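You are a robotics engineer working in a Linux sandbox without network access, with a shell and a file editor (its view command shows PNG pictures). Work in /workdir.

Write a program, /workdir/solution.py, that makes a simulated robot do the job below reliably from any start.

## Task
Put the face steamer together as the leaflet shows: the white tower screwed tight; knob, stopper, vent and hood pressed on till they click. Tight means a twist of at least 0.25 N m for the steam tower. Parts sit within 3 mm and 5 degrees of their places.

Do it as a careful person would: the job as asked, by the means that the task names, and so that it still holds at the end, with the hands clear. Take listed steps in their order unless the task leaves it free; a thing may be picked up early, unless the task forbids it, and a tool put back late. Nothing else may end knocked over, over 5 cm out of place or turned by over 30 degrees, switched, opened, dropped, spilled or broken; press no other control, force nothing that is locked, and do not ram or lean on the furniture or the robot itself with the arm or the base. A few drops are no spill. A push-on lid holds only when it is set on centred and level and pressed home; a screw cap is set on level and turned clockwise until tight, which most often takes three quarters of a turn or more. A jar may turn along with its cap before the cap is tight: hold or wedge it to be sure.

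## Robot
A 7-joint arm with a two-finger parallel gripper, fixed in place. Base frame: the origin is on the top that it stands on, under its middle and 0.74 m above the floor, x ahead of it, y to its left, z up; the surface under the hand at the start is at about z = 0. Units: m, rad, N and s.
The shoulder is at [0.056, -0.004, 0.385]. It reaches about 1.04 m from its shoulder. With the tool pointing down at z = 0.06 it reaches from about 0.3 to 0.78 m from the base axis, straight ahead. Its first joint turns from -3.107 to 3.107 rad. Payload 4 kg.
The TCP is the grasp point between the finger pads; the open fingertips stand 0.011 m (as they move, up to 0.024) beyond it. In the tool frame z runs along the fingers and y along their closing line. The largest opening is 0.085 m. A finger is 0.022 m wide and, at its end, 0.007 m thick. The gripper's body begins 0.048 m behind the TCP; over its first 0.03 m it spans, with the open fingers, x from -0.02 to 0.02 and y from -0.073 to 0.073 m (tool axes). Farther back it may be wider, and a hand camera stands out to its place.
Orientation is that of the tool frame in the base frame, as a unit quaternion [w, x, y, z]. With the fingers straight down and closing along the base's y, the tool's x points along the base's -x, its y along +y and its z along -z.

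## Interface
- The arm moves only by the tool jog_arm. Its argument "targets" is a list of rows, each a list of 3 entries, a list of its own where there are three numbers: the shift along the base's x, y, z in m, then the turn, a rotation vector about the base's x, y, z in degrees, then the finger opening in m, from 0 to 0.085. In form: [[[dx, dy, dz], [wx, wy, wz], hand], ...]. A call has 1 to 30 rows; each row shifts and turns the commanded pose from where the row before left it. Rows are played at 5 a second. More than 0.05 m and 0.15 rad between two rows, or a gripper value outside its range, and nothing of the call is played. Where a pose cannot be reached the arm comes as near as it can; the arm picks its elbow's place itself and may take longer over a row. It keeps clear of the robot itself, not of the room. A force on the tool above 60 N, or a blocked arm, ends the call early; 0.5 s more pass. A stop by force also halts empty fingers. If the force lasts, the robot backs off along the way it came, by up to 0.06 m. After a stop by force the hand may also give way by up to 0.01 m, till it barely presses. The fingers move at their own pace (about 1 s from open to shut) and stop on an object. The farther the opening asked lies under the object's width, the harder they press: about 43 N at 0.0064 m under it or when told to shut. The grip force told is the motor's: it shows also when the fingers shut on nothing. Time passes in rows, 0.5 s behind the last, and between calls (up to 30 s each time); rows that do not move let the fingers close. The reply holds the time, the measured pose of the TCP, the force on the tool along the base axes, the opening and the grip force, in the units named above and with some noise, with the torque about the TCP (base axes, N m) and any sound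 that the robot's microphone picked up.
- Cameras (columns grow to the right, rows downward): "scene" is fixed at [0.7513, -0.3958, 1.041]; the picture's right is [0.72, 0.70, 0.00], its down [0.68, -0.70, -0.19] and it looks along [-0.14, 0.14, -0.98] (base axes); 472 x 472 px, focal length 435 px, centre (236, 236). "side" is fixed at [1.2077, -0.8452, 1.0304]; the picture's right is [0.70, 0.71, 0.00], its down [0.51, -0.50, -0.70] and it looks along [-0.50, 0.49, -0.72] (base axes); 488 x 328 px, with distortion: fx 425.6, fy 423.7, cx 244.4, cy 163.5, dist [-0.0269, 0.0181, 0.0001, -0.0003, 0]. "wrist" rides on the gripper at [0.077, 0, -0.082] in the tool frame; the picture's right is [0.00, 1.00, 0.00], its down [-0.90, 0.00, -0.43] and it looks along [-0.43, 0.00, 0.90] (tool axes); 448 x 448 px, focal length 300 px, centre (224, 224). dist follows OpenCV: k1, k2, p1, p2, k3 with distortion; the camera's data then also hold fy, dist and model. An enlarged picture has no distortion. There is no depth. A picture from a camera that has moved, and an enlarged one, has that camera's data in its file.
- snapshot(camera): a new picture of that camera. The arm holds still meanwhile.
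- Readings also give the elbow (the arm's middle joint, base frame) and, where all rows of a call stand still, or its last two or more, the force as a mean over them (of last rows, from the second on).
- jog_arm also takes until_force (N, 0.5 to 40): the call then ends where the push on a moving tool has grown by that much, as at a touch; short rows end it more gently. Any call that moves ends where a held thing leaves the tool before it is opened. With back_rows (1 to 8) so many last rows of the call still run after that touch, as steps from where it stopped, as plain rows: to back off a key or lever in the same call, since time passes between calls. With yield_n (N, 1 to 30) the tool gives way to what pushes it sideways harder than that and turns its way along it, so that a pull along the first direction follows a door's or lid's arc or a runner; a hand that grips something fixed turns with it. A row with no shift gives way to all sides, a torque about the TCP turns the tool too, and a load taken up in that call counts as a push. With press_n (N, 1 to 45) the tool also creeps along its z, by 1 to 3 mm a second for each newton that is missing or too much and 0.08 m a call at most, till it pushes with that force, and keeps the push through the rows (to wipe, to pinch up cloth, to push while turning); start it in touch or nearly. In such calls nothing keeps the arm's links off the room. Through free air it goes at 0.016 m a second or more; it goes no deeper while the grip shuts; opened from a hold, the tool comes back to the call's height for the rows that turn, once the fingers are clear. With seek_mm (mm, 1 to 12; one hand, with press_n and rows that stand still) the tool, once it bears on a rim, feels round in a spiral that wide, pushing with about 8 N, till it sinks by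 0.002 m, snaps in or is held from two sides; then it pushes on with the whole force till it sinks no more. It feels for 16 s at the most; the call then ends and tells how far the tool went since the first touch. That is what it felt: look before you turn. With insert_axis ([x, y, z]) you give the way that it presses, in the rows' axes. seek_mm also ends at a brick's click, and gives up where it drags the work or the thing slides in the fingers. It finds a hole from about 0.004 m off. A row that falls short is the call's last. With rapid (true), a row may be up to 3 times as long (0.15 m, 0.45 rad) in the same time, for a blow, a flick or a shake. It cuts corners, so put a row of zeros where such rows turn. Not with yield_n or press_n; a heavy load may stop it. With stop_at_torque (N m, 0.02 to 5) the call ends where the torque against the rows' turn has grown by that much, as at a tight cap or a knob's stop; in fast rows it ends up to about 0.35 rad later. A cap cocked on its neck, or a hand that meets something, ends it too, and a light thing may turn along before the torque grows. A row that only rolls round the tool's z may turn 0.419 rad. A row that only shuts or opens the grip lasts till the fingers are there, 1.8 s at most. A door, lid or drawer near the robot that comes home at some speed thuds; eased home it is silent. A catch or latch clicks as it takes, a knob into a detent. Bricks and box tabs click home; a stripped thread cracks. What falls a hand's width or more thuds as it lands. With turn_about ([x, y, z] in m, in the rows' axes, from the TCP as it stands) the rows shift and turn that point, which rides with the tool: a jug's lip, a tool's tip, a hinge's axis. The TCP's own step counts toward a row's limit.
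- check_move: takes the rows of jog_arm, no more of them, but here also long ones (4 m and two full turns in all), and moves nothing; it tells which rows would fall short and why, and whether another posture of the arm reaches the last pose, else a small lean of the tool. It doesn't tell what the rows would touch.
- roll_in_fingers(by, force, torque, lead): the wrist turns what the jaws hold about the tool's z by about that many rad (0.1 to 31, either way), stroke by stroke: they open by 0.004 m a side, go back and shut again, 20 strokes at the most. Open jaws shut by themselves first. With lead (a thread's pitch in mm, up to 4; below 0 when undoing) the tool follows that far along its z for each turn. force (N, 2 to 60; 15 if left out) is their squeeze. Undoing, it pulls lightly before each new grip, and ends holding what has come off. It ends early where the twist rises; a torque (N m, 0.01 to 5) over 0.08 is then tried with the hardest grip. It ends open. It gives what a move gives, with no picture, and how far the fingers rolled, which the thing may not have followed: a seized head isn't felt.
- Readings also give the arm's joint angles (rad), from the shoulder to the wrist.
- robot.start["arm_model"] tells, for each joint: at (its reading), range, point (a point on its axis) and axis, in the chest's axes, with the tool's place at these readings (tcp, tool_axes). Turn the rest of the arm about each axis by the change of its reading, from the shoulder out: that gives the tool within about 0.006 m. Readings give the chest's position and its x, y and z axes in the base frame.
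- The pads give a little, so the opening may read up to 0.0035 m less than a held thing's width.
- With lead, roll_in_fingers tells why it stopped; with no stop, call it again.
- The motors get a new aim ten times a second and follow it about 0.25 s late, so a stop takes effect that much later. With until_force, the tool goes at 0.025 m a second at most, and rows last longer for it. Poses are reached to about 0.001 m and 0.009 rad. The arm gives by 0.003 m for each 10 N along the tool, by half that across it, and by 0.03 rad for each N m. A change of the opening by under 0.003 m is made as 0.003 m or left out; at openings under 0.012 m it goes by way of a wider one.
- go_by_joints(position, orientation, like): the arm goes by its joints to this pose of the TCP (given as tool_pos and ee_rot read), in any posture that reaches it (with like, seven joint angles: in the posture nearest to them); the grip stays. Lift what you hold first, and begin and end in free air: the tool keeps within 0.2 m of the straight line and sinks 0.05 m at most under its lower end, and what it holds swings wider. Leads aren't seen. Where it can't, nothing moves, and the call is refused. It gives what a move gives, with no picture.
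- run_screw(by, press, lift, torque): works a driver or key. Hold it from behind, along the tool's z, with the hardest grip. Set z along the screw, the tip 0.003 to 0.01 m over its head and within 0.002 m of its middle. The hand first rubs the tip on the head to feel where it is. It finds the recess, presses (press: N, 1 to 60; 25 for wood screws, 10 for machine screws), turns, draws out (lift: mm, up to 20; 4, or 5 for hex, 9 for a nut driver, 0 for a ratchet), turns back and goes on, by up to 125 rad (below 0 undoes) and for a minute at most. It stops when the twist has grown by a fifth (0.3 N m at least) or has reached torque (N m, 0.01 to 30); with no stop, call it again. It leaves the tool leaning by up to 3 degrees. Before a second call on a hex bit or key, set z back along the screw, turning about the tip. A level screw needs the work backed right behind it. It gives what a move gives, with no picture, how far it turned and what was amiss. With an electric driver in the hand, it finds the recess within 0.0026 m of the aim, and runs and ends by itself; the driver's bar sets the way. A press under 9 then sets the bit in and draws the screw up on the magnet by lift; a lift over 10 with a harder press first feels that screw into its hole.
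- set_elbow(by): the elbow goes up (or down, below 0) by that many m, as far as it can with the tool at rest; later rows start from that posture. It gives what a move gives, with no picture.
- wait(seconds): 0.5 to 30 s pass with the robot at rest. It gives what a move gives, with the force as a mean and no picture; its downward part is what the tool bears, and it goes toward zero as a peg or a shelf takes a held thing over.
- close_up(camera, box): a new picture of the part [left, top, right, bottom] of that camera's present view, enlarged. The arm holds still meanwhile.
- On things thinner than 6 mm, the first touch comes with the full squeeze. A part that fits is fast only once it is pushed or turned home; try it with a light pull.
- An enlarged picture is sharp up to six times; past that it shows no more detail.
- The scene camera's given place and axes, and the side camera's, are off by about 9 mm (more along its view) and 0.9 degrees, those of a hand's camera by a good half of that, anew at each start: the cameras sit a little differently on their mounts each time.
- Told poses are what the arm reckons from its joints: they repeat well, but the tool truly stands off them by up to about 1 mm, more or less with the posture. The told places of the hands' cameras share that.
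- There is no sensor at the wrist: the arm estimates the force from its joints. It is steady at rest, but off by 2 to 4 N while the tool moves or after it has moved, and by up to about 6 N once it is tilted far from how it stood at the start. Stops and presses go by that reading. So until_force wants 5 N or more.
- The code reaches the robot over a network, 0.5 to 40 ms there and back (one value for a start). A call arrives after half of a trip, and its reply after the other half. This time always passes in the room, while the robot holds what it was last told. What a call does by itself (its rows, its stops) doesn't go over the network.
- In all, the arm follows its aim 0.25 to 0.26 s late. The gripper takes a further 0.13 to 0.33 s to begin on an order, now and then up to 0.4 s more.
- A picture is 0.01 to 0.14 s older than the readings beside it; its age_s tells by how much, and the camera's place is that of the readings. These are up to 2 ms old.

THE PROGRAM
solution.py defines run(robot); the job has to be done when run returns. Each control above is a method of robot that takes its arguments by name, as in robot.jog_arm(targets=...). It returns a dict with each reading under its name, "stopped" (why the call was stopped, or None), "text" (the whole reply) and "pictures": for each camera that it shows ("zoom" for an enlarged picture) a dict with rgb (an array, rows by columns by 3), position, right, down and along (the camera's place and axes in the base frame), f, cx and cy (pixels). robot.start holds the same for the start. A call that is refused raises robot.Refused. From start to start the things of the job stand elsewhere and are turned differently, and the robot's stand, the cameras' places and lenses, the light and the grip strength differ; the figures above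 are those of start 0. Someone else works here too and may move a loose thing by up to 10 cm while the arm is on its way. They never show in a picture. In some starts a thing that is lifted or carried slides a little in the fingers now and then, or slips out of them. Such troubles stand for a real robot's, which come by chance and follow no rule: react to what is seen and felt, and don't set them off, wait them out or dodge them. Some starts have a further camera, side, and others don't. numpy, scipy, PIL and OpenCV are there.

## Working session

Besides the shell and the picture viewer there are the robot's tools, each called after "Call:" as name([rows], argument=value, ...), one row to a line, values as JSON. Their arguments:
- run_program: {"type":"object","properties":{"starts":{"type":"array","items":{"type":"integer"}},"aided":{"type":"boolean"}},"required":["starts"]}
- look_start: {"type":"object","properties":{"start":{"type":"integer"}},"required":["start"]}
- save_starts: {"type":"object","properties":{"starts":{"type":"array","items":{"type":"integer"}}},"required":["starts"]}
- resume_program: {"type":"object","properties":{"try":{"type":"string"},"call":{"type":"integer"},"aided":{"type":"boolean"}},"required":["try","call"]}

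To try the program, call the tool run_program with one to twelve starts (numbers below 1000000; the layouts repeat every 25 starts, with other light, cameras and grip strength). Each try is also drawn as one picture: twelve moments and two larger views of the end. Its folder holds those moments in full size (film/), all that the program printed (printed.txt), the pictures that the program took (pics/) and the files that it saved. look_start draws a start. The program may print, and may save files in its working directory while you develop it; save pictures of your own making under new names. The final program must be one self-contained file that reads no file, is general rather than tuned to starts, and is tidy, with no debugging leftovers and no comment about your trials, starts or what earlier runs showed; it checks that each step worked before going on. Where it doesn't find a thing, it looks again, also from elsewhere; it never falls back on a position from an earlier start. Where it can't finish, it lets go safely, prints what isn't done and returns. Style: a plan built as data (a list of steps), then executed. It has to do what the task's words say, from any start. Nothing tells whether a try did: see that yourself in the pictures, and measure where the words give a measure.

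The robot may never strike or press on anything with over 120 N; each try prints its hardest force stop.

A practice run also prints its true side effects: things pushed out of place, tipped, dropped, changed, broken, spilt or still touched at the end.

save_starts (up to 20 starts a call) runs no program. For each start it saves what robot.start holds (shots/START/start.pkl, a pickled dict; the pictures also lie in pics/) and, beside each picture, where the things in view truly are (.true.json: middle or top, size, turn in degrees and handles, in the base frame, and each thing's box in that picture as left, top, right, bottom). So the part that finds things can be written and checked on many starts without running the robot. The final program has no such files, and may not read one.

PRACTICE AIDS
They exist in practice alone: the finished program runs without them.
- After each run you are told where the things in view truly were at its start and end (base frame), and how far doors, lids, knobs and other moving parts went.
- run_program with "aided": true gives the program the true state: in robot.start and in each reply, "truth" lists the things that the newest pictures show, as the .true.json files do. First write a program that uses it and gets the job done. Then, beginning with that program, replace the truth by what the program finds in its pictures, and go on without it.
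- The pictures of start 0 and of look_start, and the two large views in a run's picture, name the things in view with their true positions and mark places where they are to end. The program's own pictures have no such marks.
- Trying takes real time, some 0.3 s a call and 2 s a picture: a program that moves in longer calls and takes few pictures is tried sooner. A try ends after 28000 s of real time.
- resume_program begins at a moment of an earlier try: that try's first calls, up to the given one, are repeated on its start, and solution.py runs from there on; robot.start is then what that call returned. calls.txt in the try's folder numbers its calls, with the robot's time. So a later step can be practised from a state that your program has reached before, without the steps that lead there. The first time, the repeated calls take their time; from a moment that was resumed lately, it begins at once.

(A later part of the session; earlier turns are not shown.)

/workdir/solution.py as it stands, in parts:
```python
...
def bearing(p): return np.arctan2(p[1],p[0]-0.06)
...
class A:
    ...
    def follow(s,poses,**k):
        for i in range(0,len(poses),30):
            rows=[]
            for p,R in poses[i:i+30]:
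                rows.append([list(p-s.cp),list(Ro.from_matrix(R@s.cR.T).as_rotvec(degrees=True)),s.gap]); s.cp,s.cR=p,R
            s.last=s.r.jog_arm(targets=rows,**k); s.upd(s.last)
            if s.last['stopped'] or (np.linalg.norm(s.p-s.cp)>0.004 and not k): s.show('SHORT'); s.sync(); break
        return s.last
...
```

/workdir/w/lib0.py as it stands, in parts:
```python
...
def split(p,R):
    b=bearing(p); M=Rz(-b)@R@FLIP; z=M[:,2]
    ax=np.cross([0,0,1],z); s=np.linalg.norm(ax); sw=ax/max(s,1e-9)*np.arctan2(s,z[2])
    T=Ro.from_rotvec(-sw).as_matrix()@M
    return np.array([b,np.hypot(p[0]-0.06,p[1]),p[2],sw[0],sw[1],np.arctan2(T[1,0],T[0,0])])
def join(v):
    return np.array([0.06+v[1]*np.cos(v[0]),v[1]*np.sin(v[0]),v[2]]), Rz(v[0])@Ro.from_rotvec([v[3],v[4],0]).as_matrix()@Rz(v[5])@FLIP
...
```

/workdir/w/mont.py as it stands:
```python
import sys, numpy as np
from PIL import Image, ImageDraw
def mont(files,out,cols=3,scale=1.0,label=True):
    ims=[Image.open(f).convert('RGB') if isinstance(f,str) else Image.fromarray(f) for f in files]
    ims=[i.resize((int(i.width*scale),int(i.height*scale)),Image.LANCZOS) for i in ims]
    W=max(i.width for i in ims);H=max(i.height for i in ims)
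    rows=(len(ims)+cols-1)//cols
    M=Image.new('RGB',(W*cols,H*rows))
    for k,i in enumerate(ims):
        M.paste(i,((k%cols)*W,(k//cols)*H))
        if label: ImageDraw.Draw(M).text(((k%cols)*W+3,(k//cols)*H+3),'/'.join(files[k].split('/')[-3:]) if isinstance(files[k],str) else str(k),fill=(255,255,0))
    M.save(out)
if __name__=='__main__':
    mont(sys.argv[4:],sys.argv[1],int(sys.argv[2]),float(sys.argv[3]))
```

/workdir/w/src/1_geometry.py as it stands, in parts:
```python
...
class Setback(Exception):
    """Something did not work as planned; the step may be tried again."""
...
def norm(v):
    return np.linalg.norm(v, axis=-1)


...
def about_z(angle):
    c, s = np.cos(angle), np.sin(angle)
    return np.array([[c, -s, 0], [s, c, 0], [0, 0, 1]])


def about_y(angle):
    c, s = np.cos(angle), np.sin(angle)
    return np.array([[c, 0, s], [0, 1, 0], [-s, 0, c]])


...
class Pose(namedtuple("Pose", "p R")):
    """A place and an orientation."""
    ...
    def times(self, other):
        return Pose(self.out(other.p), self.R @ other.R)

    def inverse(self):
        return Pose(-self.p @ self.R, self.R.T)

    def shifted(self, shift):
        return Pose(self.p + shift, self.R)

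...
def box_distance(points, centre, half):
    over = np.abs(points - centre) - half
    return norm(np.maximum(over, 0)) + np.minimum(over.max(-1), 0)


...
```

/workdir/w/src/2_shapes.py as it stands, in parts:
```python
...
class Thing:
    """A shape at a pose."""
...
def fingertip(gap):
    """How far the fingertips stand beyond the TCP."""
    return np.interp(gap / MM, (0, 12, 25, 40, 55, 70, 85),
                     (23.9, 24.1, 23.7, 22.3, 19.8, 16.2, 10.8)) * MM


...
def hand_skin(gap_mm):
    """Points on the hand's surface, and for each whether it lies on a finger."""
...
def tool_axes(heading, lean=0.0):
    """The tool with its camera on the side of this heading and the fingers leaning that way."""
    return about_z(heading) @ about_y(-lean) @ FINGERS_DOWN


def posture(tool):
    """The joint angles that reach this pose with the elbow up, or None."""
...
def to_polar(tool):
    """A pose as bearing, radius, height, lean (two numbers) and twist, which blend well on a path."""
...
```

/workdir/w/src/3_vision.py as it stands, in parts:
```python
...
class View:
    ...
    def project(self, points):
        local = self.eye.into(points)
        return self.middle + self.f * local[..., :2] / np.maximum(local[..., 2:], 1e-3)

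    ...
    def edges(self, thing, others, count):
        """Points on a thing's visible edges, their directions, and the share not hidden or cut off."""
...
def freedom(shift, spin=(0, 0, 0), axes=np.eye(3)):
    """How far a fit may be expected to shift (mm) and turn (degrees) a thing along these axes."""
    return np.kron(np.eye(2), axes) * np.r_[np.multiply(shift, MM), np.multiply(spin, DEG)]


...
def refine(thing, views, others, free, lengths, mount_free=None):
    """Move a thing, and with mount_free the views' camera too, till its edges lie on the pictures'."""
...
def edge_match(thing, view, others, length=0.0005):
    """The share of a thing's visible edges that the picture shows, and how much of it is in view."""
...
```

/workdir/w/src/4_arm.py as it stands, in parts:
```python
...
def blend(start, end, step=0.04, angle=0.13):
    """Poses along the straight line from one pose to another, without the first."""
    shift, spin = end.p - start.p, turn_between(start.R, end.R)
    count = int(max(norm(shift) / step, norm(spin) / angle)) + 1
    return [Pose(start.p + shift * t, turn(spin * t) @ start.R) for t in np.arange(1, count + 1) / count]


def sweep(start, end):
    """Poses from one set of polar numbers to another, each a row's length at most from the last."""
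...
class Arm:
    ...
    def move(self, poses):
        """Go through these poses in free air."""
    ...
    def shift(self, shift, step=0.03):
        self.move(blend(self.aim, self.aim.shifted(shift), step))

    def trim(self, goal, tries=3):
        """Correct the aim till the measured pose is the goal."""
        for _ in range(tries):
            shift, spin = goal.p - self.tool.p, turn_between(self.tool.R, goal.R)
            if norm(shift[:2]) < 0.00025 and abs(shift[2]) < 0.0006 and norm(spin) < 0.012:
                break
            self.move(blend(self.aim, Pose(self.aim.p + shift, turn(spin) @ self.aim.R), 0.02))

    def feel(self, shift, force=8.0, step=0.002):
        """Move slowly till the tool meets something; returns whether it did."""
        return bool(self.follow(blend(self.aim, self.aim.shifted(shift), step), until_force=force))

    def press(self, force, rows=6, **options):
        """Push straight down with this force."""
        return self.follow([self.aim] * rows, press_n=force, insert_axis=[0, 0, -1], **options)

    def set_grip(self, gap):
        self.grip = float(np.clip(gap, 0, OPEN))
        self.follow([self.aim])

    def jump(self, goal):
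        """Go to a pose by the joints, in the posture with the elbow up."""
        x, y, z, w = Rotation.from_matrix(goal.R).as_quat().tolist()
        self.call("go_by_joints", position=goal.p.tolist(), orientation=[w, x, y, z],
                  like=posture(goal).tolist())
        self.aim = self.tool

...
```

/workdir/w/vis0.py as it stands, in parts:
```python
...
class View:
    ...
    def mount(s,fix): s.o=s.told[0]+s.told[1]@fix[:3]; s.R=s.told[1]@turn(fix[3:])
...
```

```bash
cd /workdir; python3 - <<'E'
import pickle, json, numpy as np
for s in range(20):
    d=pickle.load(open(f'shots/{s}/start.pkl','rb'))
    import glob
    T={}
    for f in glob.glob(f'shots/{s}/pics/*.true.json'):
        j=json.load(open(f))
        if s==0 and 'scene' in f: print(str(j)[:600])
        items=j if isinstance(j,list) else j.get('things',j)
        for t in items:
            T[t['name'].split()[-1]]=t
    print(s, list(d['pictures']), d['tool_pos'], ' '.join(f"{k}:{np.hypot(*v['centre'][:2]):.2f}" for k,v in T.items()))
print(d.keys())
E
```

```text
{'time_s': 0.0, 'things': [{'name': 'steamer base', 'centre': [0.459, -0.248, 0.036], 'size': [0.184, 0.112, 0.072], 'yaw': -93.0, 'tilt': 0, 'foot_top_z': [0.0, 0.072], 'box': [147, 150, 233, 234]}, {'name': 'scale filter', 'centre': [0.521, -0.061, 0.029], 'size': [0.032, 0.032, 0.058], 'yaw': -86.0, 'tilt': 0, 'foot_top_z': [0.0, 0.058], 'box': [255, 150, 269, 167]}, {'name': 'teal boiler seal', 'centre': [0.357, -0.085, 0.004], 'size': [0.054, 0.054, 0.008], 'yaw': 75.0, 'tilt': 0, 'foot_top_z': [0.0, 0.008], 'box': [198, 115, 219, 135]}, {'name': 'aroma cup', 'centre': [0.128, -0.27, 0.01
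0 ['scene', 'wrist', 'side'] [0.3778, -0.391, 0.3242] base:0.52 filter:0.52 seal:0.37 cup:0.30 wick:0.35 tank:0.39 knob:0.77 tower:0.59 vent:0.90 hood:0.65 stopper:0.71
1 ['scene', 'wrist', 'side'] [0.3191, -0.2849, 0.3124] base:0.56 filter:0.56 seal:0.49 cup:0.40 wick:0.44 tank:0.77 knob:0.52 tower:0.35 vent:0.67 hood:0.75 stopper:0.81
2 ['scene', 'wrist', 'side'] [0.2966, 0.4553, 0.3051] base:0.45 filter:0.42 seal:0.61 cup:0.58 wick:0.51 tank:0.86 knob:0.54 tower:0.35 vent:0.82 hood:0.68 stopper:0.76 leaflet:0.62
3 ['scene', 'wrist', 'side'] [0.3984, -0.2297, 0.2628] base:0.51 filter:0.34 seal:0.57 cup:0.37 wick:0.27 tank:0.69 knob:0.47 tower:0.43 vent:0.68 hood:0.83 stopper:0.85 leaflet:0.65
4 ['scene', 'wrist', 'side'] [0.4596, -0.0169, 0.3459] base:0.48 filter:0.47 seal:0.27 cup:0.22 wick:0.45 tank:0.80 knob:0.74 tower:0.59 vent:0.71 hood:0.54 stopper:0.86 leaflet:0.68
5 ['scene', 'wrist', 'side'] [0.4595, 0.0213, 0.3634] base:0.44 filter:0.51 seal:0.36 cup:0.33 wick:0.40 tank:0.45 knob:0.86 tower:0.20 vent:0.62 hood:0.77 stopper:0.69
6 ['scene', 'wrist', 'side'] [0.4519, 0.0818, 0.3102] base:0.69 filter:0.38 seal:0.50 cup:0.34 wick:0.58 tank:0.48 knob:0.48 tower:0.35 vent:0.68 hood:0.90 stopper:0.57 leaflet:0.65
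7 ['scene', 'wrist', 'side'] [0.5185, 0.071, 0.3553] base:0.67 filter:0.66 seal:0.57 cup:0.20 wick:0.40 tank:0.80 knob:0.78 tower:0.41 vent:0.71 hood:0.95 stopper:0.75
8 ['scene', 'wrist', 'side'] [0.5415, -0.0454, 0.3014] base:0.54 filter:0.77 seal:0.73 cup:0.67 wick:0.69 tank:0.35 knob:0.30 tower:0.71 vent:0.58 hood:0.48 stopper:0.37 leaflet:0.63
9 ['scene', 'wrist', 'side'] [0.4586, 0.2273, 0.3189] base:0.50 filter:0.61 seal:0.58 cup:0.21 wick:0.41 tank:0.64 knob:0.77 tower:0.35 vent:0.71 hood:0.89 stopper:0.76 leaflet:0.84
10 ['scene', 'wrist', 'side'] [0.507, 0.1054, 0.2844] base:0.33 filter:0.47 seal:0.39 cup:0.47 wick:0.53 tank:0.66 knob:0.50 tower:0.63 vent:0.70 hood:0.65 stopper:0.85 leaflet:0.65
11 ['scene', 'wrist', 'side'] [0.5338, -0.24, 0.2877] base:0.52 filter:0.61 seal:0.42 cup:0.55 wick:0.32 tank:0.70 knob:0.66 tower:0.75 vent:0.46 hood:0.98 stopper:0.83
12 ['scene', 'wrist', 'side'] [0.2009, 0.3854, 0.2732] base:0.54 filter:0.68 seal:0.79 cup:0.84 wick:0.71 tank:0.58 knob:0.53 tower:0.70 vent:0.42 hood:0.35 stopper:0.45
13 ['scene', 'wrist', 'side'] [0.2439, -0.3898, 0.3359] base:0.43 filter:0.32 seal:0.34 cup:0.56 wick:0.41 tank:0.59 knob:0.79 tower:0.66 vent:0.70 hood:0.96 stopper:0.71
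14 ['scene', 'wrist', 'side'] [0.2993, -0.4536, 0.2583] base:0.44 filter:0.61 seal:0.54 cup:0.31 wick:0.30 tank:0.62 knob:0.30 tower:0.44 vent:0.77 hood:0.78 stopper:0.82
15 ['scene', 'wrist', 'side'] [0.3945, -0.2369, 0.271] base:0.50 filter:0.38 seal:0.47 cup:0.61 wick:0.34 tank:0.68 knob:0.50 tower:0.27 vent:0.74 hood:0.71 stopper:0.84
16 ['scene', 'wrist', 'side'] [0.4252, -0.0043, 0.3498] base:0.48 filter:0.43 seal:0.28 cup:0.38 wick:0.57 tank:0.67 knob:0.53 tower:0.31 vent:0.58 hood:0.76 stopper:0.92 leaflet:0.65
17 ['scene', 'wrist', 'side'] [0.3099, 0.3104, 0.2802] base:0.62 filter:0.50 seal:0.41 cup:0.47 wick:0.36 tank:0.62 knob:0.88 tower:0.59 vent:0.72 hood:0.88 stopper:0.71 cap:0.34
18 ['scene', 'wrist', 'side'] [-0.0789, -0.42, 0.3102] base:0.44 filter:0.57 seal:0.27 cup:0.36 wick:0.28 tank:0.40 knob:0.48 tower:0.48 vent:0.73 hood:0.68 stopper:0.60
19 ['scene', 'wrist', 'side'] [0.3514, -0.2969, 0.3562] base:0.49 filter:0.33 seal:0.28 cup:0.60 wick:0.50 tank:0.35 knob:0.66 tower:0.20 vent:0.71 hood:0.50 stopper:0.82
dict_keys(['stopped', 'text', 'time_s', 'tool_pos', 'ee_rot', 'contact_force', 'wrist_torque', 'finger_gap', 'grip_force', 'joint angles', 'elbow', 'chest position', 'chest axes', 'pictures', 'arm_model'])
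```

```bash
cd /workdir; cat > w/src/5_cell.py <<'E'


# ------------------------------------------------------------------------------------- planning

Grasp = namedtuple("Grasp", "tool lean depth")


def grasps(name, leans, fitting=False):
    """Ways to hold a part, as tool poses in its frame. Each may be turned round its axis."""
    hold = HOLDS[name]
    for lean, depth, side in itertools.product(np.multiply(leans, DEG), (0.01, 0.005),
                                               (1, -1) if hold.offset else (1,)):
        inset = 0.011 * abs(np.sin(lean)) + depth * abs(np.cos(lean))
        low = hold.fitting if fitting else hold.low
        height = low + inset if np.cos(lean) > -0.01 else hold.high - inset
        if depth > 0.005 and not low <= height <= hold.high:
            continue
        R = tool_axes(0, lean)
        pad = np.array([0, side * hold.offset, min(height, hold.high + 0.003)])
        if height <= hold.high + 0.003:
            yield Grasp(Pose(pad - R[:, 2] * (fingertip(hold.width) - depth), R), lean, depth)


def spun(pose, angle):
    """A round part's pose, turned about its own axis."""
    return Pose(pose.p, pose.R @ about_z(angle))


def viewpoint(target, heading, lean, distance):
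    """The tool pose whose camera looks at a point from this far."""
    R = tool_axes(heading, lean)
    return Pose(target - R @ (CAMERA.R[:, 2] * distance + CAMERA.p), R)


class Cell:
    """What is known to stand where, and moves that keep clear of it."""

    def __init__(self, arm):
        self.arm, self.things = arm, {}
        self.held = self.in_hand = None

    def others(self, *names):
        return [thing for name, thing in self.things.items() if name not in names]

    def distance(self, points, ignore=(), table=True):
        """How far each point is from the table, the robot's foot and the things, up to 4 cm."""
        column = np.maximum(norm((points - SHOULDER)[:, :2]) - 0.06, points[:, 2] - 0.46)
        distance = np.minimum(np.minimum(column, box_distance(points, *STAND)), 0.04)
        for thing in self.others(*ignore):
            near = (norm(points - thing.centre) < thing.shape.size + 0.04) | (thing.name == "leaflet")
            if near.any():
                distance[near] = np.minimum(distance[near], thing.distance(points[near]))
        return np.minimum(distance, points[:, 2]) if table else distance

    def room(self, tool, gap, ignore=()):
        """The room to spare round the hand and the forearm at a pose; below 0 it won't do."""
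        joints = posture(tool)
        if joints is None:
            return -1.0
        points, on_finger = hand_skin(round(gap / MM))
        hand = self.distance(tool.out(points), ignore) - np.where(on_finger, 0.001, 0.006)
        elbow = SHOULDER + about_z(joints[0]) @ about_y(joints[1]) @ UP * UPPER_ARM
        forearm = np.linspace(tool.p - WRIST_TO_TCP * tool.R[:, 2], elbow, 8)
        shell = (forearm[:, None] + 0.05 * np.vstack([np.eye(3), -np.eye(3)])).reshape(-1, 3)
        return min(hand.min(), self.distance(shell).min() - 0.01)

    def room_in_transit(self, tool):
        ignore = [self.held.name] if self.held else []
        room = self.room(tool, self.arm.gap, ignore)
        if self.held:
            skin = tool.times(self.in_hand).out(self.held.shape.skin[::3])
            room = min(room, self.distance(skin, ignore).min())
        return room

    def route(self, goal):
        """Poses that lead up, round and down to the goal, clear of everything; or None."""
        start, end = to_polar(self.arm.aim), to_polar(goal)
        ends = min(self.room_in_transit(self.arm.aim), self.room_in_transit(goal))
        for height in [None] + list(np.arange(max(start[2], end[2]), 0.6, 0.04)):
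            corners = [start, end]
            if height is not None:
                corners[1:1] = [np.r_[polar[:2], height, polar[3:]] for polar in corners]
            legs = [sweep(a, b) for a, b in zip(corners, corners[1:])]
            across = legs[len(legs) // 2]
            wanted = 0.025 if height is not None else np.clip(ends - 0.002, 0.008, 0.025)
            if (all(self.room_in_transit(pose) >= wanted for pose in across)
                    and all(self.room_in_transit(pose) >= min(0, ends) for leg in legs
                            if leg is not across for pose in leg)):
                return [pose for leg in legs for pose in leg]
        return None

    def travel(self, goal):
        poses = self.route(goal)
        if poses is None:
            raise Setback("there is no clear way for the arm")
        self.arm.move(poses)
        if self.held:
            self.held.pose = self.arm.tool.times(self.in_hand)
E
cat > w/build.py <<'E'
"""python3 w/build.py [extra dev files...] : concatenates src into solution.py"""
import sys, glob
parts=sorted(glob.glob('/workdir/w/src/*.py'))
args=sys.argv[1:]
out='/workdir/solution.py'
if args and args[0].startswith('-o'): out=args.pop(0)[2:]
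open(out,'w').write(''.join(open(p).read() for p in parts+args))
E
mkdir -p w/dev; cat > w/dev/common.py <<'E'


import pickle, time
TRUTH = {}
LOG = []
def note_truth(r):
    for t in r.get("truth", []) or []:
        TRUTH[t["name"].split()[-1]] = t
def true_thing(name):
    t = TRUTH[name]
    R = about_z(t["yaw"] * DEG)
    if name == "tower" and t["tilt"] > 45:
        R = R @ about_y(90.0 * DEG)
    return Thing(name, Pose(np.array(t["centre"]) - R @ UP * SHAPES[name].height / 2, R))
_call = Arm.call
STD = ('time_s','tool_pos','ee_rot','contact_force','wrist_torque','finger_gap','grip_force','joint','elbow','chest')
def show(arm, tag=''):
    l = arm.reading
    print(f"{tag} t{l['time_s']} p{np.round(np.array(l['tool_pos'])*1000,1)} F{l['contact_force']} M{l['wrist_torque']} gap{l['finger_gap']} {l['grip_force']} {l['stopped'] or ''}", [x for x in l['text'].split('\n') if not x.startswith(STD)] or '')
_look = Arm.look
class Spy:
    def __init__(s, robot): s.r = robot; s.n = 0; note_truth(robot.start)
    def __getattr__(s, k):
        v = getattr(s.r, k)
        if k in ("start", "Refused"): return v
        def f(**a):
            r = v(**a); s.n += 1; note_truth(r); return r
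        return f
def look(self, *a, **k):
    v = _look(self, *a, **k)
    LOG.append(dict(n=self.robot.n, rgb=v.rgb, f=v.f, cx=v.middle[0] + .5, cy=v.middle[1] + .5, position=v.told.p, right=v.told.R[:, 0], down=v.told.R[:, 1], along=v.told.R[:, 2], gap=v.gap, mount=v.mount.copy(), truth=dict(TRUTH)))
    return v
Arm.look = look
def overlay(view, things, others=()):
    S = 2
    im = cv2.resize(view.rgb, None, fx=S, fy=S, interpolation=cv2.INTER_CUBIC)
    for t in things:
        pts, _, _ = view.edges(t, list(others), 300)
        for u, v in view.project(pts):
            cv2.circle(im, (int((u + .5) * S * 16 - 8), int((v + .5) * S * 16 - 8)), 14, (255, 0, 0), -1, cv2.LINE_AA, 4)
    return im
def save_overlay(name, view, things, others=()):
    cv2.imwrite(name + ".jpg", overlay(view, things, others)[..., ::-1], [1, 88])
E
cat > w/dev/exp1.py <<'E'

def calibrate(cell):
    arm = cell.arm; base = cell.things["base"]; views = []
    target = base.pose.out(UP * 0.05)
    for heading, lean in ((-140, 0), (-70, 20), (0, 0), (0, 25), (70, 20), (140, 0)):
        pose = viewpoint(target, bearing(target) + heading * DEG, lean * DEG, 0.23)
        if cell.room(pose, OPEN) < 0.02: print('skip', heading); continue
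        cell.travel(pose); views.append(arm.look(at=target, size=0.125))
    t = time.time()
    refine(base, views, cell.others(), ON_TABLE, COARSE + FINE, np.r_[[0.006] * 3, [0.012] * 3])
    print('mount', np.round(arm.mounts['wrist'] * 1000, 1), 'base', np.round(base.pose.p * 1000, 1), np.arctan2(base.pose.R[1, 0], base.pose.R[0, 0]) / DEG, [np.round(edge_match(base, v, cell.others()), 2) for v in views], time.time() - t)
    save_overlay('cal', views[2], [base], cell.others())

def best(cell, part_pose, grasp, gap, ignore):
    c = []
    for a in np.arange(0, 360, 15) * DEG:
        tool = spun(part_pose, a).times(grasp.tool)
        r = min(cell.room(tool.shifted(UP * h), gap, ignore) for h in (0, 0.03, 0.08))
        if r >= 0: c.append((min(r, 0.008) - 0.002 * abs(posture(tool)[6]), a))
    a = max(c)[1]
    return spun(part_pose, a).times(grasp.tool)

def pick(cell, name, grasp, squeeze=0.008):
    arm = cell.arm; part = cell.things[name]; hold = HOLDS[name]; gap = min(OPEN, hold.width + 0.02)
    tool = best(cell, part.pose, grasp, gap, [])
    arm.grip = gap
    cell.travel(tool.shifted(UP * 0.07))
    v = arm.look(at=part.centre, size=part.shape.size * 1.5); p0 = part.pose.p
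    refine(part, [v], cell.others(), ON_TABLE if part.tilt > 1 else freedom((10, 10, 0)), COARSE + FINE)
    print(name, 'seen', np.round((part.pose.p - p0) * 1000, 1), np.round(edge_match(part, v, cell.others()), 2))
    save_overlay(name + '_a', v, [part], cell.others())
    tool = tool.shifted(part.pose.p - p0)
    arm.move(blend(arm.aim, tool, 0.02)); arm.trim(tool)
    arm.set_grip(hold.width - squeeze); arm.follow([arm.aim] * 2); show(arm, name + ' closed')
    v = arm.look(at=part.centre, size=part.shape.size * 1.5); p0 = part.pose.p
    refine(part, [v], cell.others(), freedom((10, 10, 0)), COARSE[2:] + FINE)
    print(name, 'gripped', np.round((part.pose.p - p0) * 1000, 1), np.round(edge_match(part, v, cell.others()), 2))
    save_overlay(name + '_b', v, [part], cell.others())
    cell.held, cell.in_hand = part, arm.tool.inverse().times(part.pose)
    arm.shift(UP * 0.06, 0.02); show(arm, name + ' lifted')

def over(cell, seat, meet):
    """carry the held part to 8 mm over where it meets"""
    arm = cell.arm; part = cell.held
    g = Grasp(cell.in_hand.inverse(), 0, 0)
    tool = best(cell, Pose(np.r_[seat[:2], meet], np.eye(3)), g, HOLDS[part.name].width + 0.012, [part.name])
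    cell.travel(tool.shifted(UP * 0.03)); arm.move(blend(arm.aim, tool.shifted(UP * 0.004), 0.02)); arm.trim(tool.shifted(UP * 0.004))
    part.pose = arm.tool.times(cell.in_hand)
    v = arm.look(at=part.pose.p, size=part.shape.size * 1.8)
    save_overlay(part.name + '_c', v, [part, cell.things['base']], cell.others())

def bottom(cell, tag):
    p = cell.arm.tool.times(cell.in_hand).p
    show(cell.arm, f'{tag} z={p[2]*1000:.1f}')

def release(cell, extra=0.012):
    arm = cell.arm; part = cell.held
    part.pose = arm.tool.times(cell.in_hand); cell.held = None
    arm.set_grip(HOLDS[part.name].width + extra); show(arm, 'opened')
    arm.shift(UP * 0.07, 0.02)
    v = arm.look(at=part.centre, size=part.shape.size * 1.8)
    save_overlay(part.name + '_d', v, [part], cell.others())
    print('TRUE', part.name, TRUTH[part.name]['centre'], TRUTH[part.name]['foot_top_z'], TRUTH[part.name]['tilt'], 'base', TRUTH['base']['centre'], TRUTH['base']['yaw'])

def run(robot):
    robot = Spy(robot); arm = Arm(robot); cell = Cell(arm)
    try:
        for n in SHAPES:
            if n in TRUTH: cell.things[n] = true_thing(n)
        base = cell.things['base']
        arm.shift(UP * (0.4 - arm.tool.p[2]))
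        arm.jump(Pose(np.r_[base.pose.p[:2], 0.4], tool_axes(bearing(base.pose.p))))
        calibrate(cell)
        for name, seat, meet, deep in (('knob', base.pose.out(base.shape.SHAFT), 0.063, 0.016), ('filter', base.pose.out(base.shape.NECK), 0.072, 0.04), ('seal', base.pose.out(base.shape.NECK), 0.072, 0.026)):
            pick(cell, name, next(grasps(name, [0], True)), 0.008 if name != 'seal' else 0.003)
            over(cell, seat, meet)
            bottom(cell, 'over')
            arm.feel(-UP * deep, 7); bottom(cell, 'felt')
            if name != 'filter':
                for f in (10, 20, 30):
                    arm.press(f, 8); bottom(cell, f'press{f}')
                    if arm.clicked and name == 'knob': break
            release(cell)
    finally:
        pickle.dump(LOG, open('log.pkl', 'wb'))
E
python3 w/build.py w/dev/common.py w/dev/exp1.py; python3 -c "import solution"
```

```text
(no output)
```

Call:
run_program(starts=[8], aided=true)

```text
start 8: the program crashed; ended at 20 s after 14 calls; force stops 0; side effects: none; picture: runs/006_start8/film.png
truly, at the start (base frame, m): steamer base middle [0.532, 0.111, 0.036], turned -135.0 degrees; scale filter middle [0.756, 0.123, 0.029], turned 51.0 degrees; teal boiler seal middle [0.594, 0.431, 0.004], turned 135.0 degrees; aroma cup middle [0.589, 0.309, 0.015], turned 42.0 degrees; lemon scent wick middle [0.675, 0.121, 0.018], turned -15.0 degrees; blue water tank middle [0.345, -0.03, 0.046], turned -35.0 degrees; timer knob middle [0.297, 0.067, 0.008], turned 9.0 degrees; steam tower middle [0.667, 0.229, 0.027], turned -103.0 degrees; purple steam vent middle [0.582, -0.001, 0.018], turned -63.0 degrees; steam hood middle [0.401, 0.267, 0.033], turned 41.0 degrees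; tank stopper middle [0.322, -0.176, 0.01], turned 154.0 degrees; steamer leaflet middle [0.576, -0.251, 0.133], turned -131.0 degrees
truly, at the end (base frame, m): steamer base middle [0.532, 0.111, 0.036], turned -135.0 degrees; scale filter middle [0.756, 0.123, 0.029], turned 51.0 degrees; teal boiler seal middle [0.594, 0.431, 0.004], turned 135.0 degrees; aroma cup middle [0.589, 0.309, 0.015], turned 42.0 degrees; lemon scent wick middle [0.675, 0.121, 0.018], turned -15.0 degrees; blue water tank middle [0.345, -0.03, 0.046], turned -35.0 degrees; timer knob middle [0.297, 0.067, 0.008], turned 9.0 degrees; steam tower middle [0.667, 0.229, 0.027], turned -103.0 degrees; purple steam vent middle [0.582, -0.001, 0.018], turned -63.0 degrees; steam hood middle [0.401, 0.267, 0.033], turned 41.0 degrees; tank stopper middle [0.322, -0.176, 0.01], turned 154.0 degrees; steamer leaflet middle [0.576, -0.251, 0.133], turned -131.0 degrees
mount [  3.   -0.3  -9.    2.   -6.1 -12.3] base [532.1 110.8   0. ] -134.7764467479711 [array([0.81, 0.89]), array([0.78, 0.86]), array([0.81, 0.88]), array([0.78, 0.86]), array([0.75, 0.86]), array([0.78, 0.88])] 0.7434020042419434
Traceback (most recent call last):
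  File "solution.py", line 900, in run
    pick(cell, name, next(grasps(name, [0], True)), 0.008 if name != 'seal' else 0.003)
    ~~~~^^^^^^^^^^^^^^^^^^^^^^^^^^^^^^^^^^^^^^^^^^^^^^^^^^^^^^^^^^^^^^^^^^^^^^^^^^^^^^^
  File "solution.py", line 850, in pick
    tool = best(cell, part.pose, grasp, gap, [])
  File "solution.py", line 845, in best
    a = max(c)[1]
        ~~~^^^
ValueError: max() iterable argument is empty
```

```bash
cd /workdir; sed -i "s/pick(cell, name, next(grasps(name, \[0\], True))/pick(cell, name, next(grasps(name, [{'knob': -4, 'filter': 0, 'seal': 0}[name]], True))/" w/dev/exp1.py; python3 w/build.py w/dev/common.py w/dev/exp1.py; grep -n "'knob': -4" solution.py; ls runs
```

```text
900:            pick(cell, name, next(grasps(name, [{'knob': -4, 'filter': 0, 'seal': 0}[name]], True)), 0.008 if name != 'seal' else 0.003)
001_start0
003_start0
004_start8
005_start0
006_start8
```

Call:
run_program(starts=[8], aided=true)

```text
start 8: the program crashed; ended at 52 s after 37 calls; force stops 0; side effects: none; picture: runs/007_start8/film.png
truly, at the start (base frame, m): steamer base middle [0.532, 0.111, 0.036], turned -135.0 degrees; scale filter middle [0.756, 0.123, 0.029], turned 51.0 degrees; teal boiler seal middle [0.594, 0.431, 0.004], turned 135.0 degrees; aroma cup middle [0.589, 0.309, 0.015], turned 42.0 degrees; lemon scent wick middle [0.675, 0.121, 0.018], turned -15.0 degrees; blue water tank middle [0.345, -0.03, 0.046], turned -35.0 degrees; timer knob middle [0.297, 0.067, 0.008], turned 9.0 degrees; steam tower middle [0.667, 0.229, 0.027], turned -103.0 degrees; purple steam vent middle [0.582, -0.001, 0.018], turned -63.0 degrees; steam hood middle [0.401, 0.267, 0.033], turned 41.0 degrees; tank stopper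 middle [0.322, -0.176, 0.01], turned 154.0 degrees; steamer leaflet middle [0.576, -0.251, 0.133], turned -131.0 degrees
truly, at the end (base frame, m): steamer base middle [0.532, 0.111, 0.036], turned -135.0 degrees; scale filter middle [0.756, 0.123, 0.029], turned 51.0 degrees; teal boiler seal middle [0.594, 0.431, 0.004], turned 135.0 degrees; aroma cup middle [0.589, 0.309, 0.015], turned 42.0 degrees; lemon scent wick middle [0.675, 0.121, 0.018], turned -15.0 degrees; blue water tank middle [0.345, -0.03, 0.046], turned -35.0 degrees; timer knob middle [0.501, 0.132, 0.062], turned 0.0 degrees; steam tower middle [0.667, 0.229, 0.027], turned -103.0 degrees; purple steam vent middle [0.582, -0.001, 0.018], turned -63.0 degrees; steam hood middle [0.401, 0.267, 0.033], turned 41.0 degrees; tank stopper middle [0.322, -0.176, 0.01], turned 154.0 degrees; steamer leaflet middle [0.576, -0.251, 0.133], turned -131.0 degrees
rm so far: 52 N', 'stops so far: 1']
knob gripped [ 0.  -0.7  0. ] [0.65 0.6 ]
knob lifted t34.4 p[298.   66.6  87.9] F[0.8, 0.2, -1.2] M[0.0, 0.04, -0.1] gap0.0255 54.7  ['hardest press of base, trunk or arm so far: 52 N', 'stops so far: 1']
over z=66.7 t39.5 p[501.4 131.6  94.4] F[1.9, -0.2, -1.3] M[0.05, 0.23, 0.11] gap0.0255 55.5  ['hardest press of base, trunk or arm so far: 52 N', 'stops so far: 1']
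felt z=54.9 t42.1 p[501.4 131.7  82.6] F[0.4, 0.1, -0.2] M[0.03, 0.12, 0.04] gap0.0255 55.1 stopped in row 9: the force on the tool changed by as much as was asked; the commanded pose now lies on the row's line, as far along as the tool got ['hardest press of base, trunk or arm so far: 52 N', 'stops so far: 1', "stopped in row 9: the force on the tool changed by as much as was asked; the commanded pose now lies on the row's line, as far along as the tool got"]
press10 z=54.7 t44.2 p[501.8 131.9  82.4] F[-2.2, 0.4, 9.8] M[0.02, 0.17, 0.04] gap0.0255 55.0  ['mean force: [-2.14, 0.0, 9.59]', 'hardest press of base, trunk or arm so far: 52 N', 'stops so far: 1']
press20 z=53.7 t46.3 p[501.5 132.   81.4] F[-5.4, -0.9, 21.0] M[0.02, 0.31, 0.06] gap0.0255 55.1  ['mean force: [-4.92, -0.46, 19.02]', 'heard: snap', 'hardest press of base, trunk or arm so far: 52 N', 'stops so far: 1']
press30 z=53.6 t48.4 p[501.5 132.1  81.3] F[-7.3, -1.5, 28.5] M[-0.05, 0.36, 0.01] gap0.0255 55.2  ['mean force: [-7.56, -1.52, 29.01]', 'hardest press of base, trunk or arm so far: 52 N', 'stops so far: 1']
opened t50.0 p[501.4 132.1  81.2] F[0.6, -0.1, -1.0] M[-0.02, 0.14, 0.05] gap0.0381 0.1  ['mean force: [0.6, -0.01, -0.78]', 'hardest press of base, trunk or arm so far: 52 N', 'stops so far: 1']
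Traceback (most recent call last):
  File "solution.py", line 908, in run
    release(cell)
    ~~~~~~~^^^^^^
  File "solution.py", line 885, in release
    arm.shift(UP * 0.07, 0.02)
    ~~~~~~~~~^^^^^^^^^^^^^^^^^
  File "solution.py", line 642, in shift
    self.move(blend(self.aim, self.aim.shifted(shift), step))
    ~~~~~~~~~^^^^^^^^^^^^^^^^^^^^^^^^^^^^^^^^^^^^^^^^^^^^^^^^
  File "solution.py", line 639, in move
    raise Setback(f"the arm did not get where it should ({stopped or 'it fell short'})")
<run_path>.Setback: the arm did not get where it should (it fell short)
```

```bash
cd /workdir; cut -c1-400 runs/007_start8/printed.txt | head -8; cat runs/007_start8/calls.txt | tail -24; python3 w/mont.py w/a.png 3 0.6 runs/007_start8/cal.jpg runs/007_start8/knob_*.jpg
```

```text
mount [  2.7  -0.6  -8.9   1.1  -4.8 -13.5] base [532.3 110.7  -0. ] -134.71607664463303 [array([0.8 , 0.89]), array([0.75, 0.87]), array([0.8 , 0.88]), array([0.77, 0.86]), array([0.77, 0.86]), array([0.77, 0.88])] 0.8220579624176025
knob seen [ 0.2 -0.2  0. ] [0.8 0.8]
knob closed t32.9 p[298.2  66.5  27.7] F[0.9, 0.6, 0.6] M[-0.04, 0.15, 0.03] gap0.0255 55.3  ['mean force: [0.9, 0.58, 0.54]', 'hardest press of base, trunk or arm so far: 52 N', 'stops so far: 1']
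knob gripped [ 0.  -0.7  0. ] [0.65 0.6 ]
knob lifted t34.4 p[298.   66.6  87.9] F[0.8, 0.2, -1.2] M[0.0, 0.04, -0.1] gap0.0255 54.7  ['hardest press of base, trunk or arm so far: 52 N', 'stops so far: 1']
over z=66.7 t39.5 p[501.4 131.6  94.4] F[1.9, -0.2, -1.3] M[0.05, 0.23, 0.11] gap0.0255 55.5  ['hardest press of base, trunk or arm so far: 52 N', 'stops so far: 1']
felt z=54.9 t42.1 p[501.4 131.7  82.6] F[0.4, 0.1, -0.2] M[0.03, 0.12, 0.04] gap0.0255 55.1 stopped in row 9: the force on the tool changed by as much as was asked; the commanded pose now lies on the row's line, as far along as the tool got ['hardest press of base, trunk or arm so far: 52 N', 'stops so far: 1', "stopped in row 9: the force on the tool changed by as much as was asked; the commanded
press10 z=54.7 t44.2 p[501.8 131.9  82.4] F[-2.2, 0.4, 9.8] M[0.02, 0.17, 0.04] gap0.0255 55.0  ['mean force: [-2.14, 0.0, 9.59]', 'hardest press of base, trunk or arm so far: 52 N', 'stops so far: 1']
14 20.6 s close_up
15 25.9 s jog_arm
16 25.9 s close_up
17 27.6 s jog_arm
18 28.3 s jog_arm
19 29.0 s jog_arm
20 29.7 s jog_arm
21 31.9 s jog_arm
22 32.9 s jog_arm
23 32.9 s close_up
24 34.4 s jog_arm
25 36.4 s jog_arm
26 37.4 s jog_arm
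27 38.1 s jog_arm
28 38.8 s jog_arm
29 39.5 s jog_arm
30 39.5 s close_up
31 42.1 s jog_arm
32 44.2 s jog_arm
33 46.3 s jog_arm
34 48.4 s jog_arm
35 50.0 s jog_arm
36 51.3 s jog_arm
37 52.2 s jog_arm
```

View /workdir/w/a.png

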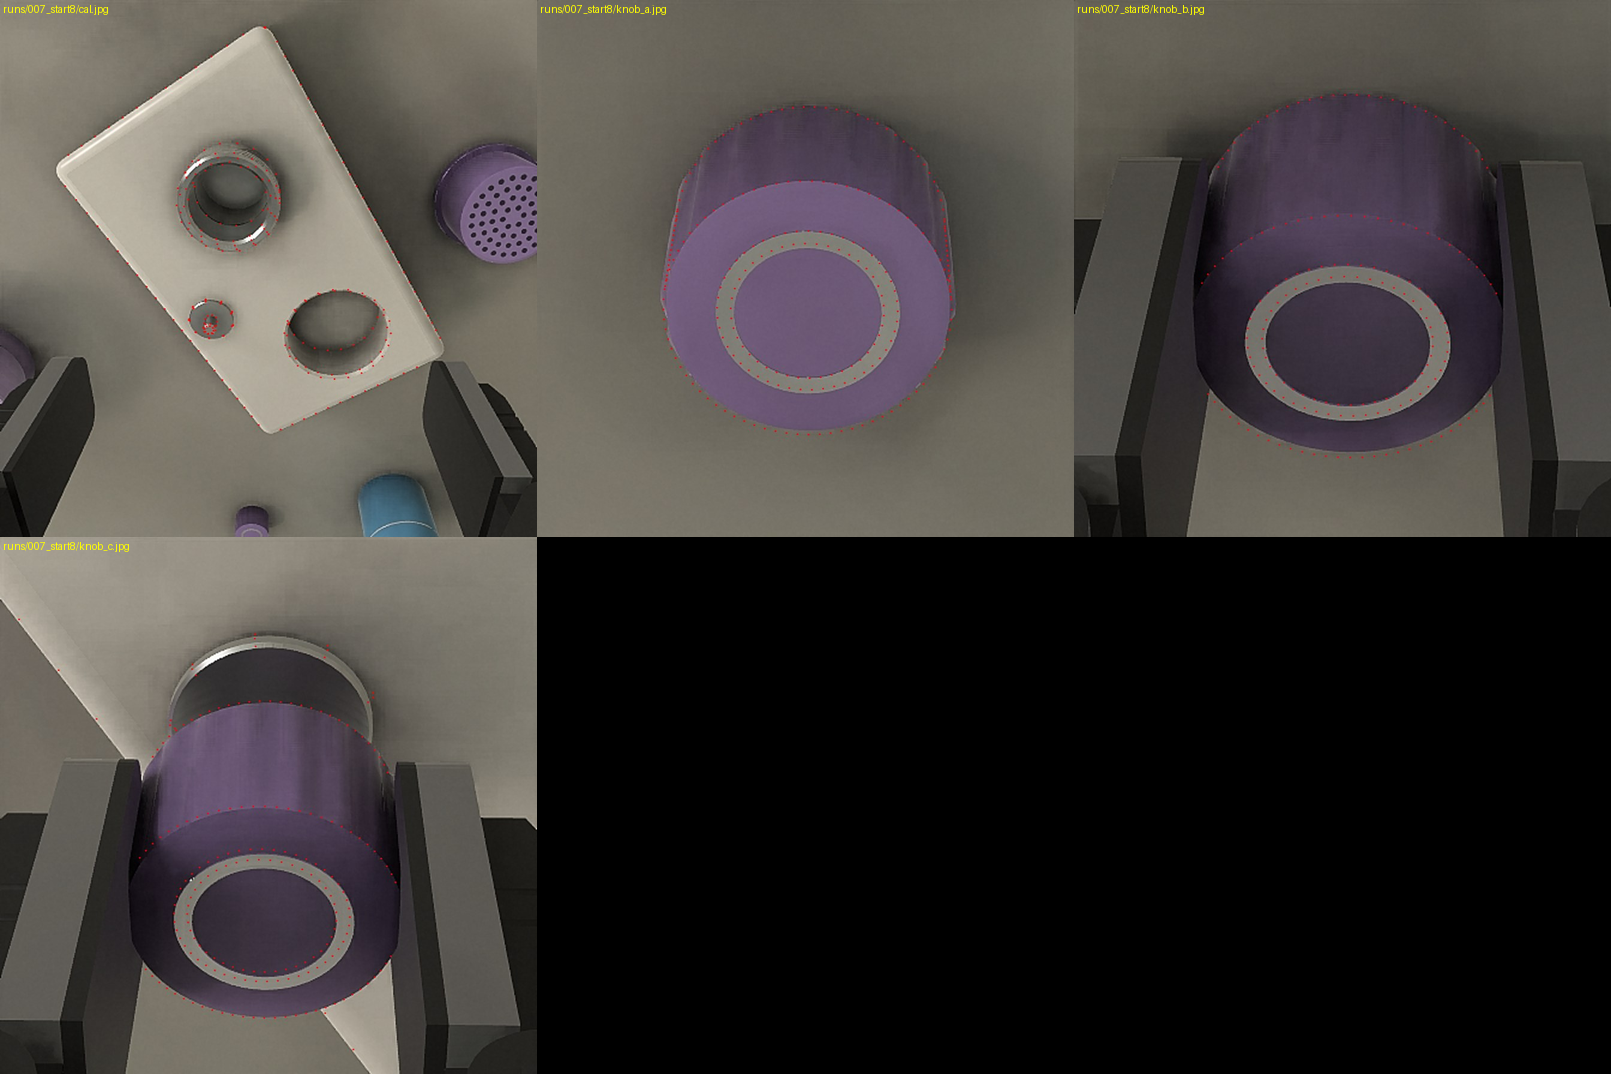

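```bash
cd /workdir; python3 - <<'E'
s=open('w/dev/common.py').read()
s=s.replace("""            r = v(**a); s.n += 1; note_truth(r); return r
""","""            r = v(**a); s.n += 1; note_truth(r)
            rows = a.get('targets'); d = np.round(np.sum([x[0] for x in rows], 0) * 1000, 1) if rows else ''
            o = {x: y for x, y in a.items() if x not in ('targets', 'like', 'box')}
            extra = [x[:110] for x in r['text'].split('\\n') if not x.startswith(STD)] if k not in ('snapshot', 'close_up') else ''
            with open('trace.txt', 'a') as fh:
                fh.write(f"{s.n} {k} {len(rows) if rows else ''} {d} {round(rows[-1][2],4) if rows else ''} {o or ''} | t{r.get('time_s')} p{np.round(np.array(r.get('tool_pos',0))*1000,1)} F{r.get('contact_force')} M{r.get('wrist_torque')} g{r.get('finger_gap')} {r.get('grip_force')} q{np.round(r.get('joint angles',0),2)} {extra}\\n")
            return r
""")
s=s.replace("'elbow','chest')","'elbow','chest','stops so far')")
s=s.replace("[x for x in l['text'].split('\\n') if not x.startswith(STD)] or '')","[x[:60] for x in l['text'].split('\\n') if not x.startswith(STD + ('stopped', 'hardest', 'mean'))] or '')").replace("{l['stopped'] or ''}","{(l['stopped'] or '')[:50]}")
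open('w/dev/common.py','w').write(s)
E
python3 w/build.py w/dev/common.py w/dev/exp1.py
```

```text
(no output)
```

Call:
run_program(starts=[8], aided=true)

```text
start 8: the program crashed; ended at 50 s after 36 calls; force stops 0; side effects: none; picture: runs/008_start8/film.png
truly, at the start (base frame, m): steamer base middle [0.532, 0.111, 0.036], turned -135.0 degrees; scale filter middle [0.756, 0.123, 0.029], turned 51.0 degrees; teal boiler seal middle [0.594, 0.431, 0.004], turned 135.0 degrees; aroma cup middle [0.589, 0.309, 0.015], turned 42.0 degrees; lemon scent wick middle [0.675, 0.121, 0.018], turned -15.0 degrees; blue water tank middle [0.345, -0.03, 0.046], turned -35.0 degrees; timer knob middle [0.297, 0.067, 0.008], turned 9.0 degrees; steam tower middle [0.667, 0.229, 0.027], turned -103.0 degrees; purple steam vent middle [0.582, -0.001, 0.018], turned -63.0 degrees; steam hood middle [0.401, 0.267, 0.033], turned 41.0 degrees; tank stopper middle [0.322, -0.176, 0.01], turned 154.0 degrees; steamer leaflet middle [0.576, -0.251, 0.133], turned -131.0 degrees
truly, at the end (base frame, m): steamer base middle [0.532, 0.111, 0.036], turned -135.0 degrees; scale filter middle [0.756, 0.123, 0.029], turned 51.0 degrees; teal boiler seal middle [0.594, 0.431, 0.004], turned 135.0 degrees; aroma cup middle [0.589, 0.309, 0.015], turned 42.0 degrees; lemon scent wick middle [0.675, 0.121, 0.018], turned -15.0 degrees; blue water tank middle [0.345, -0.03, 0.046], turned -35.0 degrees; timer knob middle [0.501, 0.132, 0.063], turned 5.0 degrees; steam tower middle [0.667, 0.229, 0.027], turned -103.0 degrees; purple steam vent middle [0.582, -0.001, 0.018], turned -63.0 degrees; steam hood middle [0.401, 0.267, 0.033], turned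 41.0 degrees; tank stopper middle [0.322, -0.176, 0.01], turned 154.0 degrees; steamer leaflet middle [0.576, -0.251, 0.133], turned -131.0 degrees
mount [  2.8  -0.4  -8.9   1.7  -5.2 -13. ] base [532.2 110.7   0. ] -134.73599398719327 [array([0.8 , 0.89]), array([0.76, 0.87]), array([0.8 , 0.88]), array([0.79, 0.86]), array([0.75, 0.86]), array([0.76, 0.88])] 0.8408868312835693
knob seen [ 0.2 -0.4  0. ] [0.79 0.8 ]
knob closed t31.9 p[298.   66.8  27.4] F[1.3, -0.4, 1.3] M[0.09, 0.26, 0.03] gap0.0255 55.5  
knob gripped [-0.8 -0.8  0. ] [0.65 0.6 ]
knob lifted t33.3 p[298.7  66.2  87.9] F[0.7, 0.9, -0.7] M[-0.04, 0.1, -0.03] gap0.0255 55.3  
over z=67.4 t38.5 p[502.6 131.4  94.8] F[1.8, -0.3, -0.3] M[0.01, 0.35, 0.02] gap0.0255 56.0  
felt z=61.6 t40.3 p[502.7 132.   89. ] F[1.5, -0.8, -0.3] M[0.17, 0.3, 0.07] gap0.0255 55.0 stopped in row 6: the force on the tool changed by 
press10 z=61.6 t42.4 p[502.8 132.   89. ] F[-1.2, -1.9, 10.3] M[0.13, 0.41, 0.07] gap0.0255 55.1  
press20 z=61.5 t44.5 p[502.8 132.1  88.9] F[-4.0, -3.0, 20.7] M[0.1, 0.54, 0.08] gap0.0255 55.2  
press30 z=56.3 t46.6 p[503.4 132.7  83.7] F[-6.5, -2.8, 29.6] M[0.04, 0.35, 0.09] gap0.0255 55.2  
opened t48.2 p[503.4 132.7  83.6] F[1.5, -0.4, -0.6] M[0.06, 0.25, 0.0] gap0.0381 0.1  
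Traceback (most recent call last):
  File "solution.py", line 914, in run
    release(cell)
    ~~~~~~~^^^^^^
  File "solution.py", line 891, in release
    arm.shift(UP * 0.07, 0.02)
    ~~~~~~~~~^^^^^^^^^^^^^^^^^
  File "solution.py", line 642, in shift
    self.move(blend(self.aim, self.aim.shifted(shift), step))
    ~~~~~~~~~^^^^^^^^^^^^^^^^^^^^^^^^^^^^^^^^^^^^^^^^^^^^^^^^
  File "solution.py", line 639, in move
    raise Setback(f"the arm did not get where it should ({stopped or 'it fell short'})")
<run_path>.Setback: the arm did not get where it should (it fell short)
```

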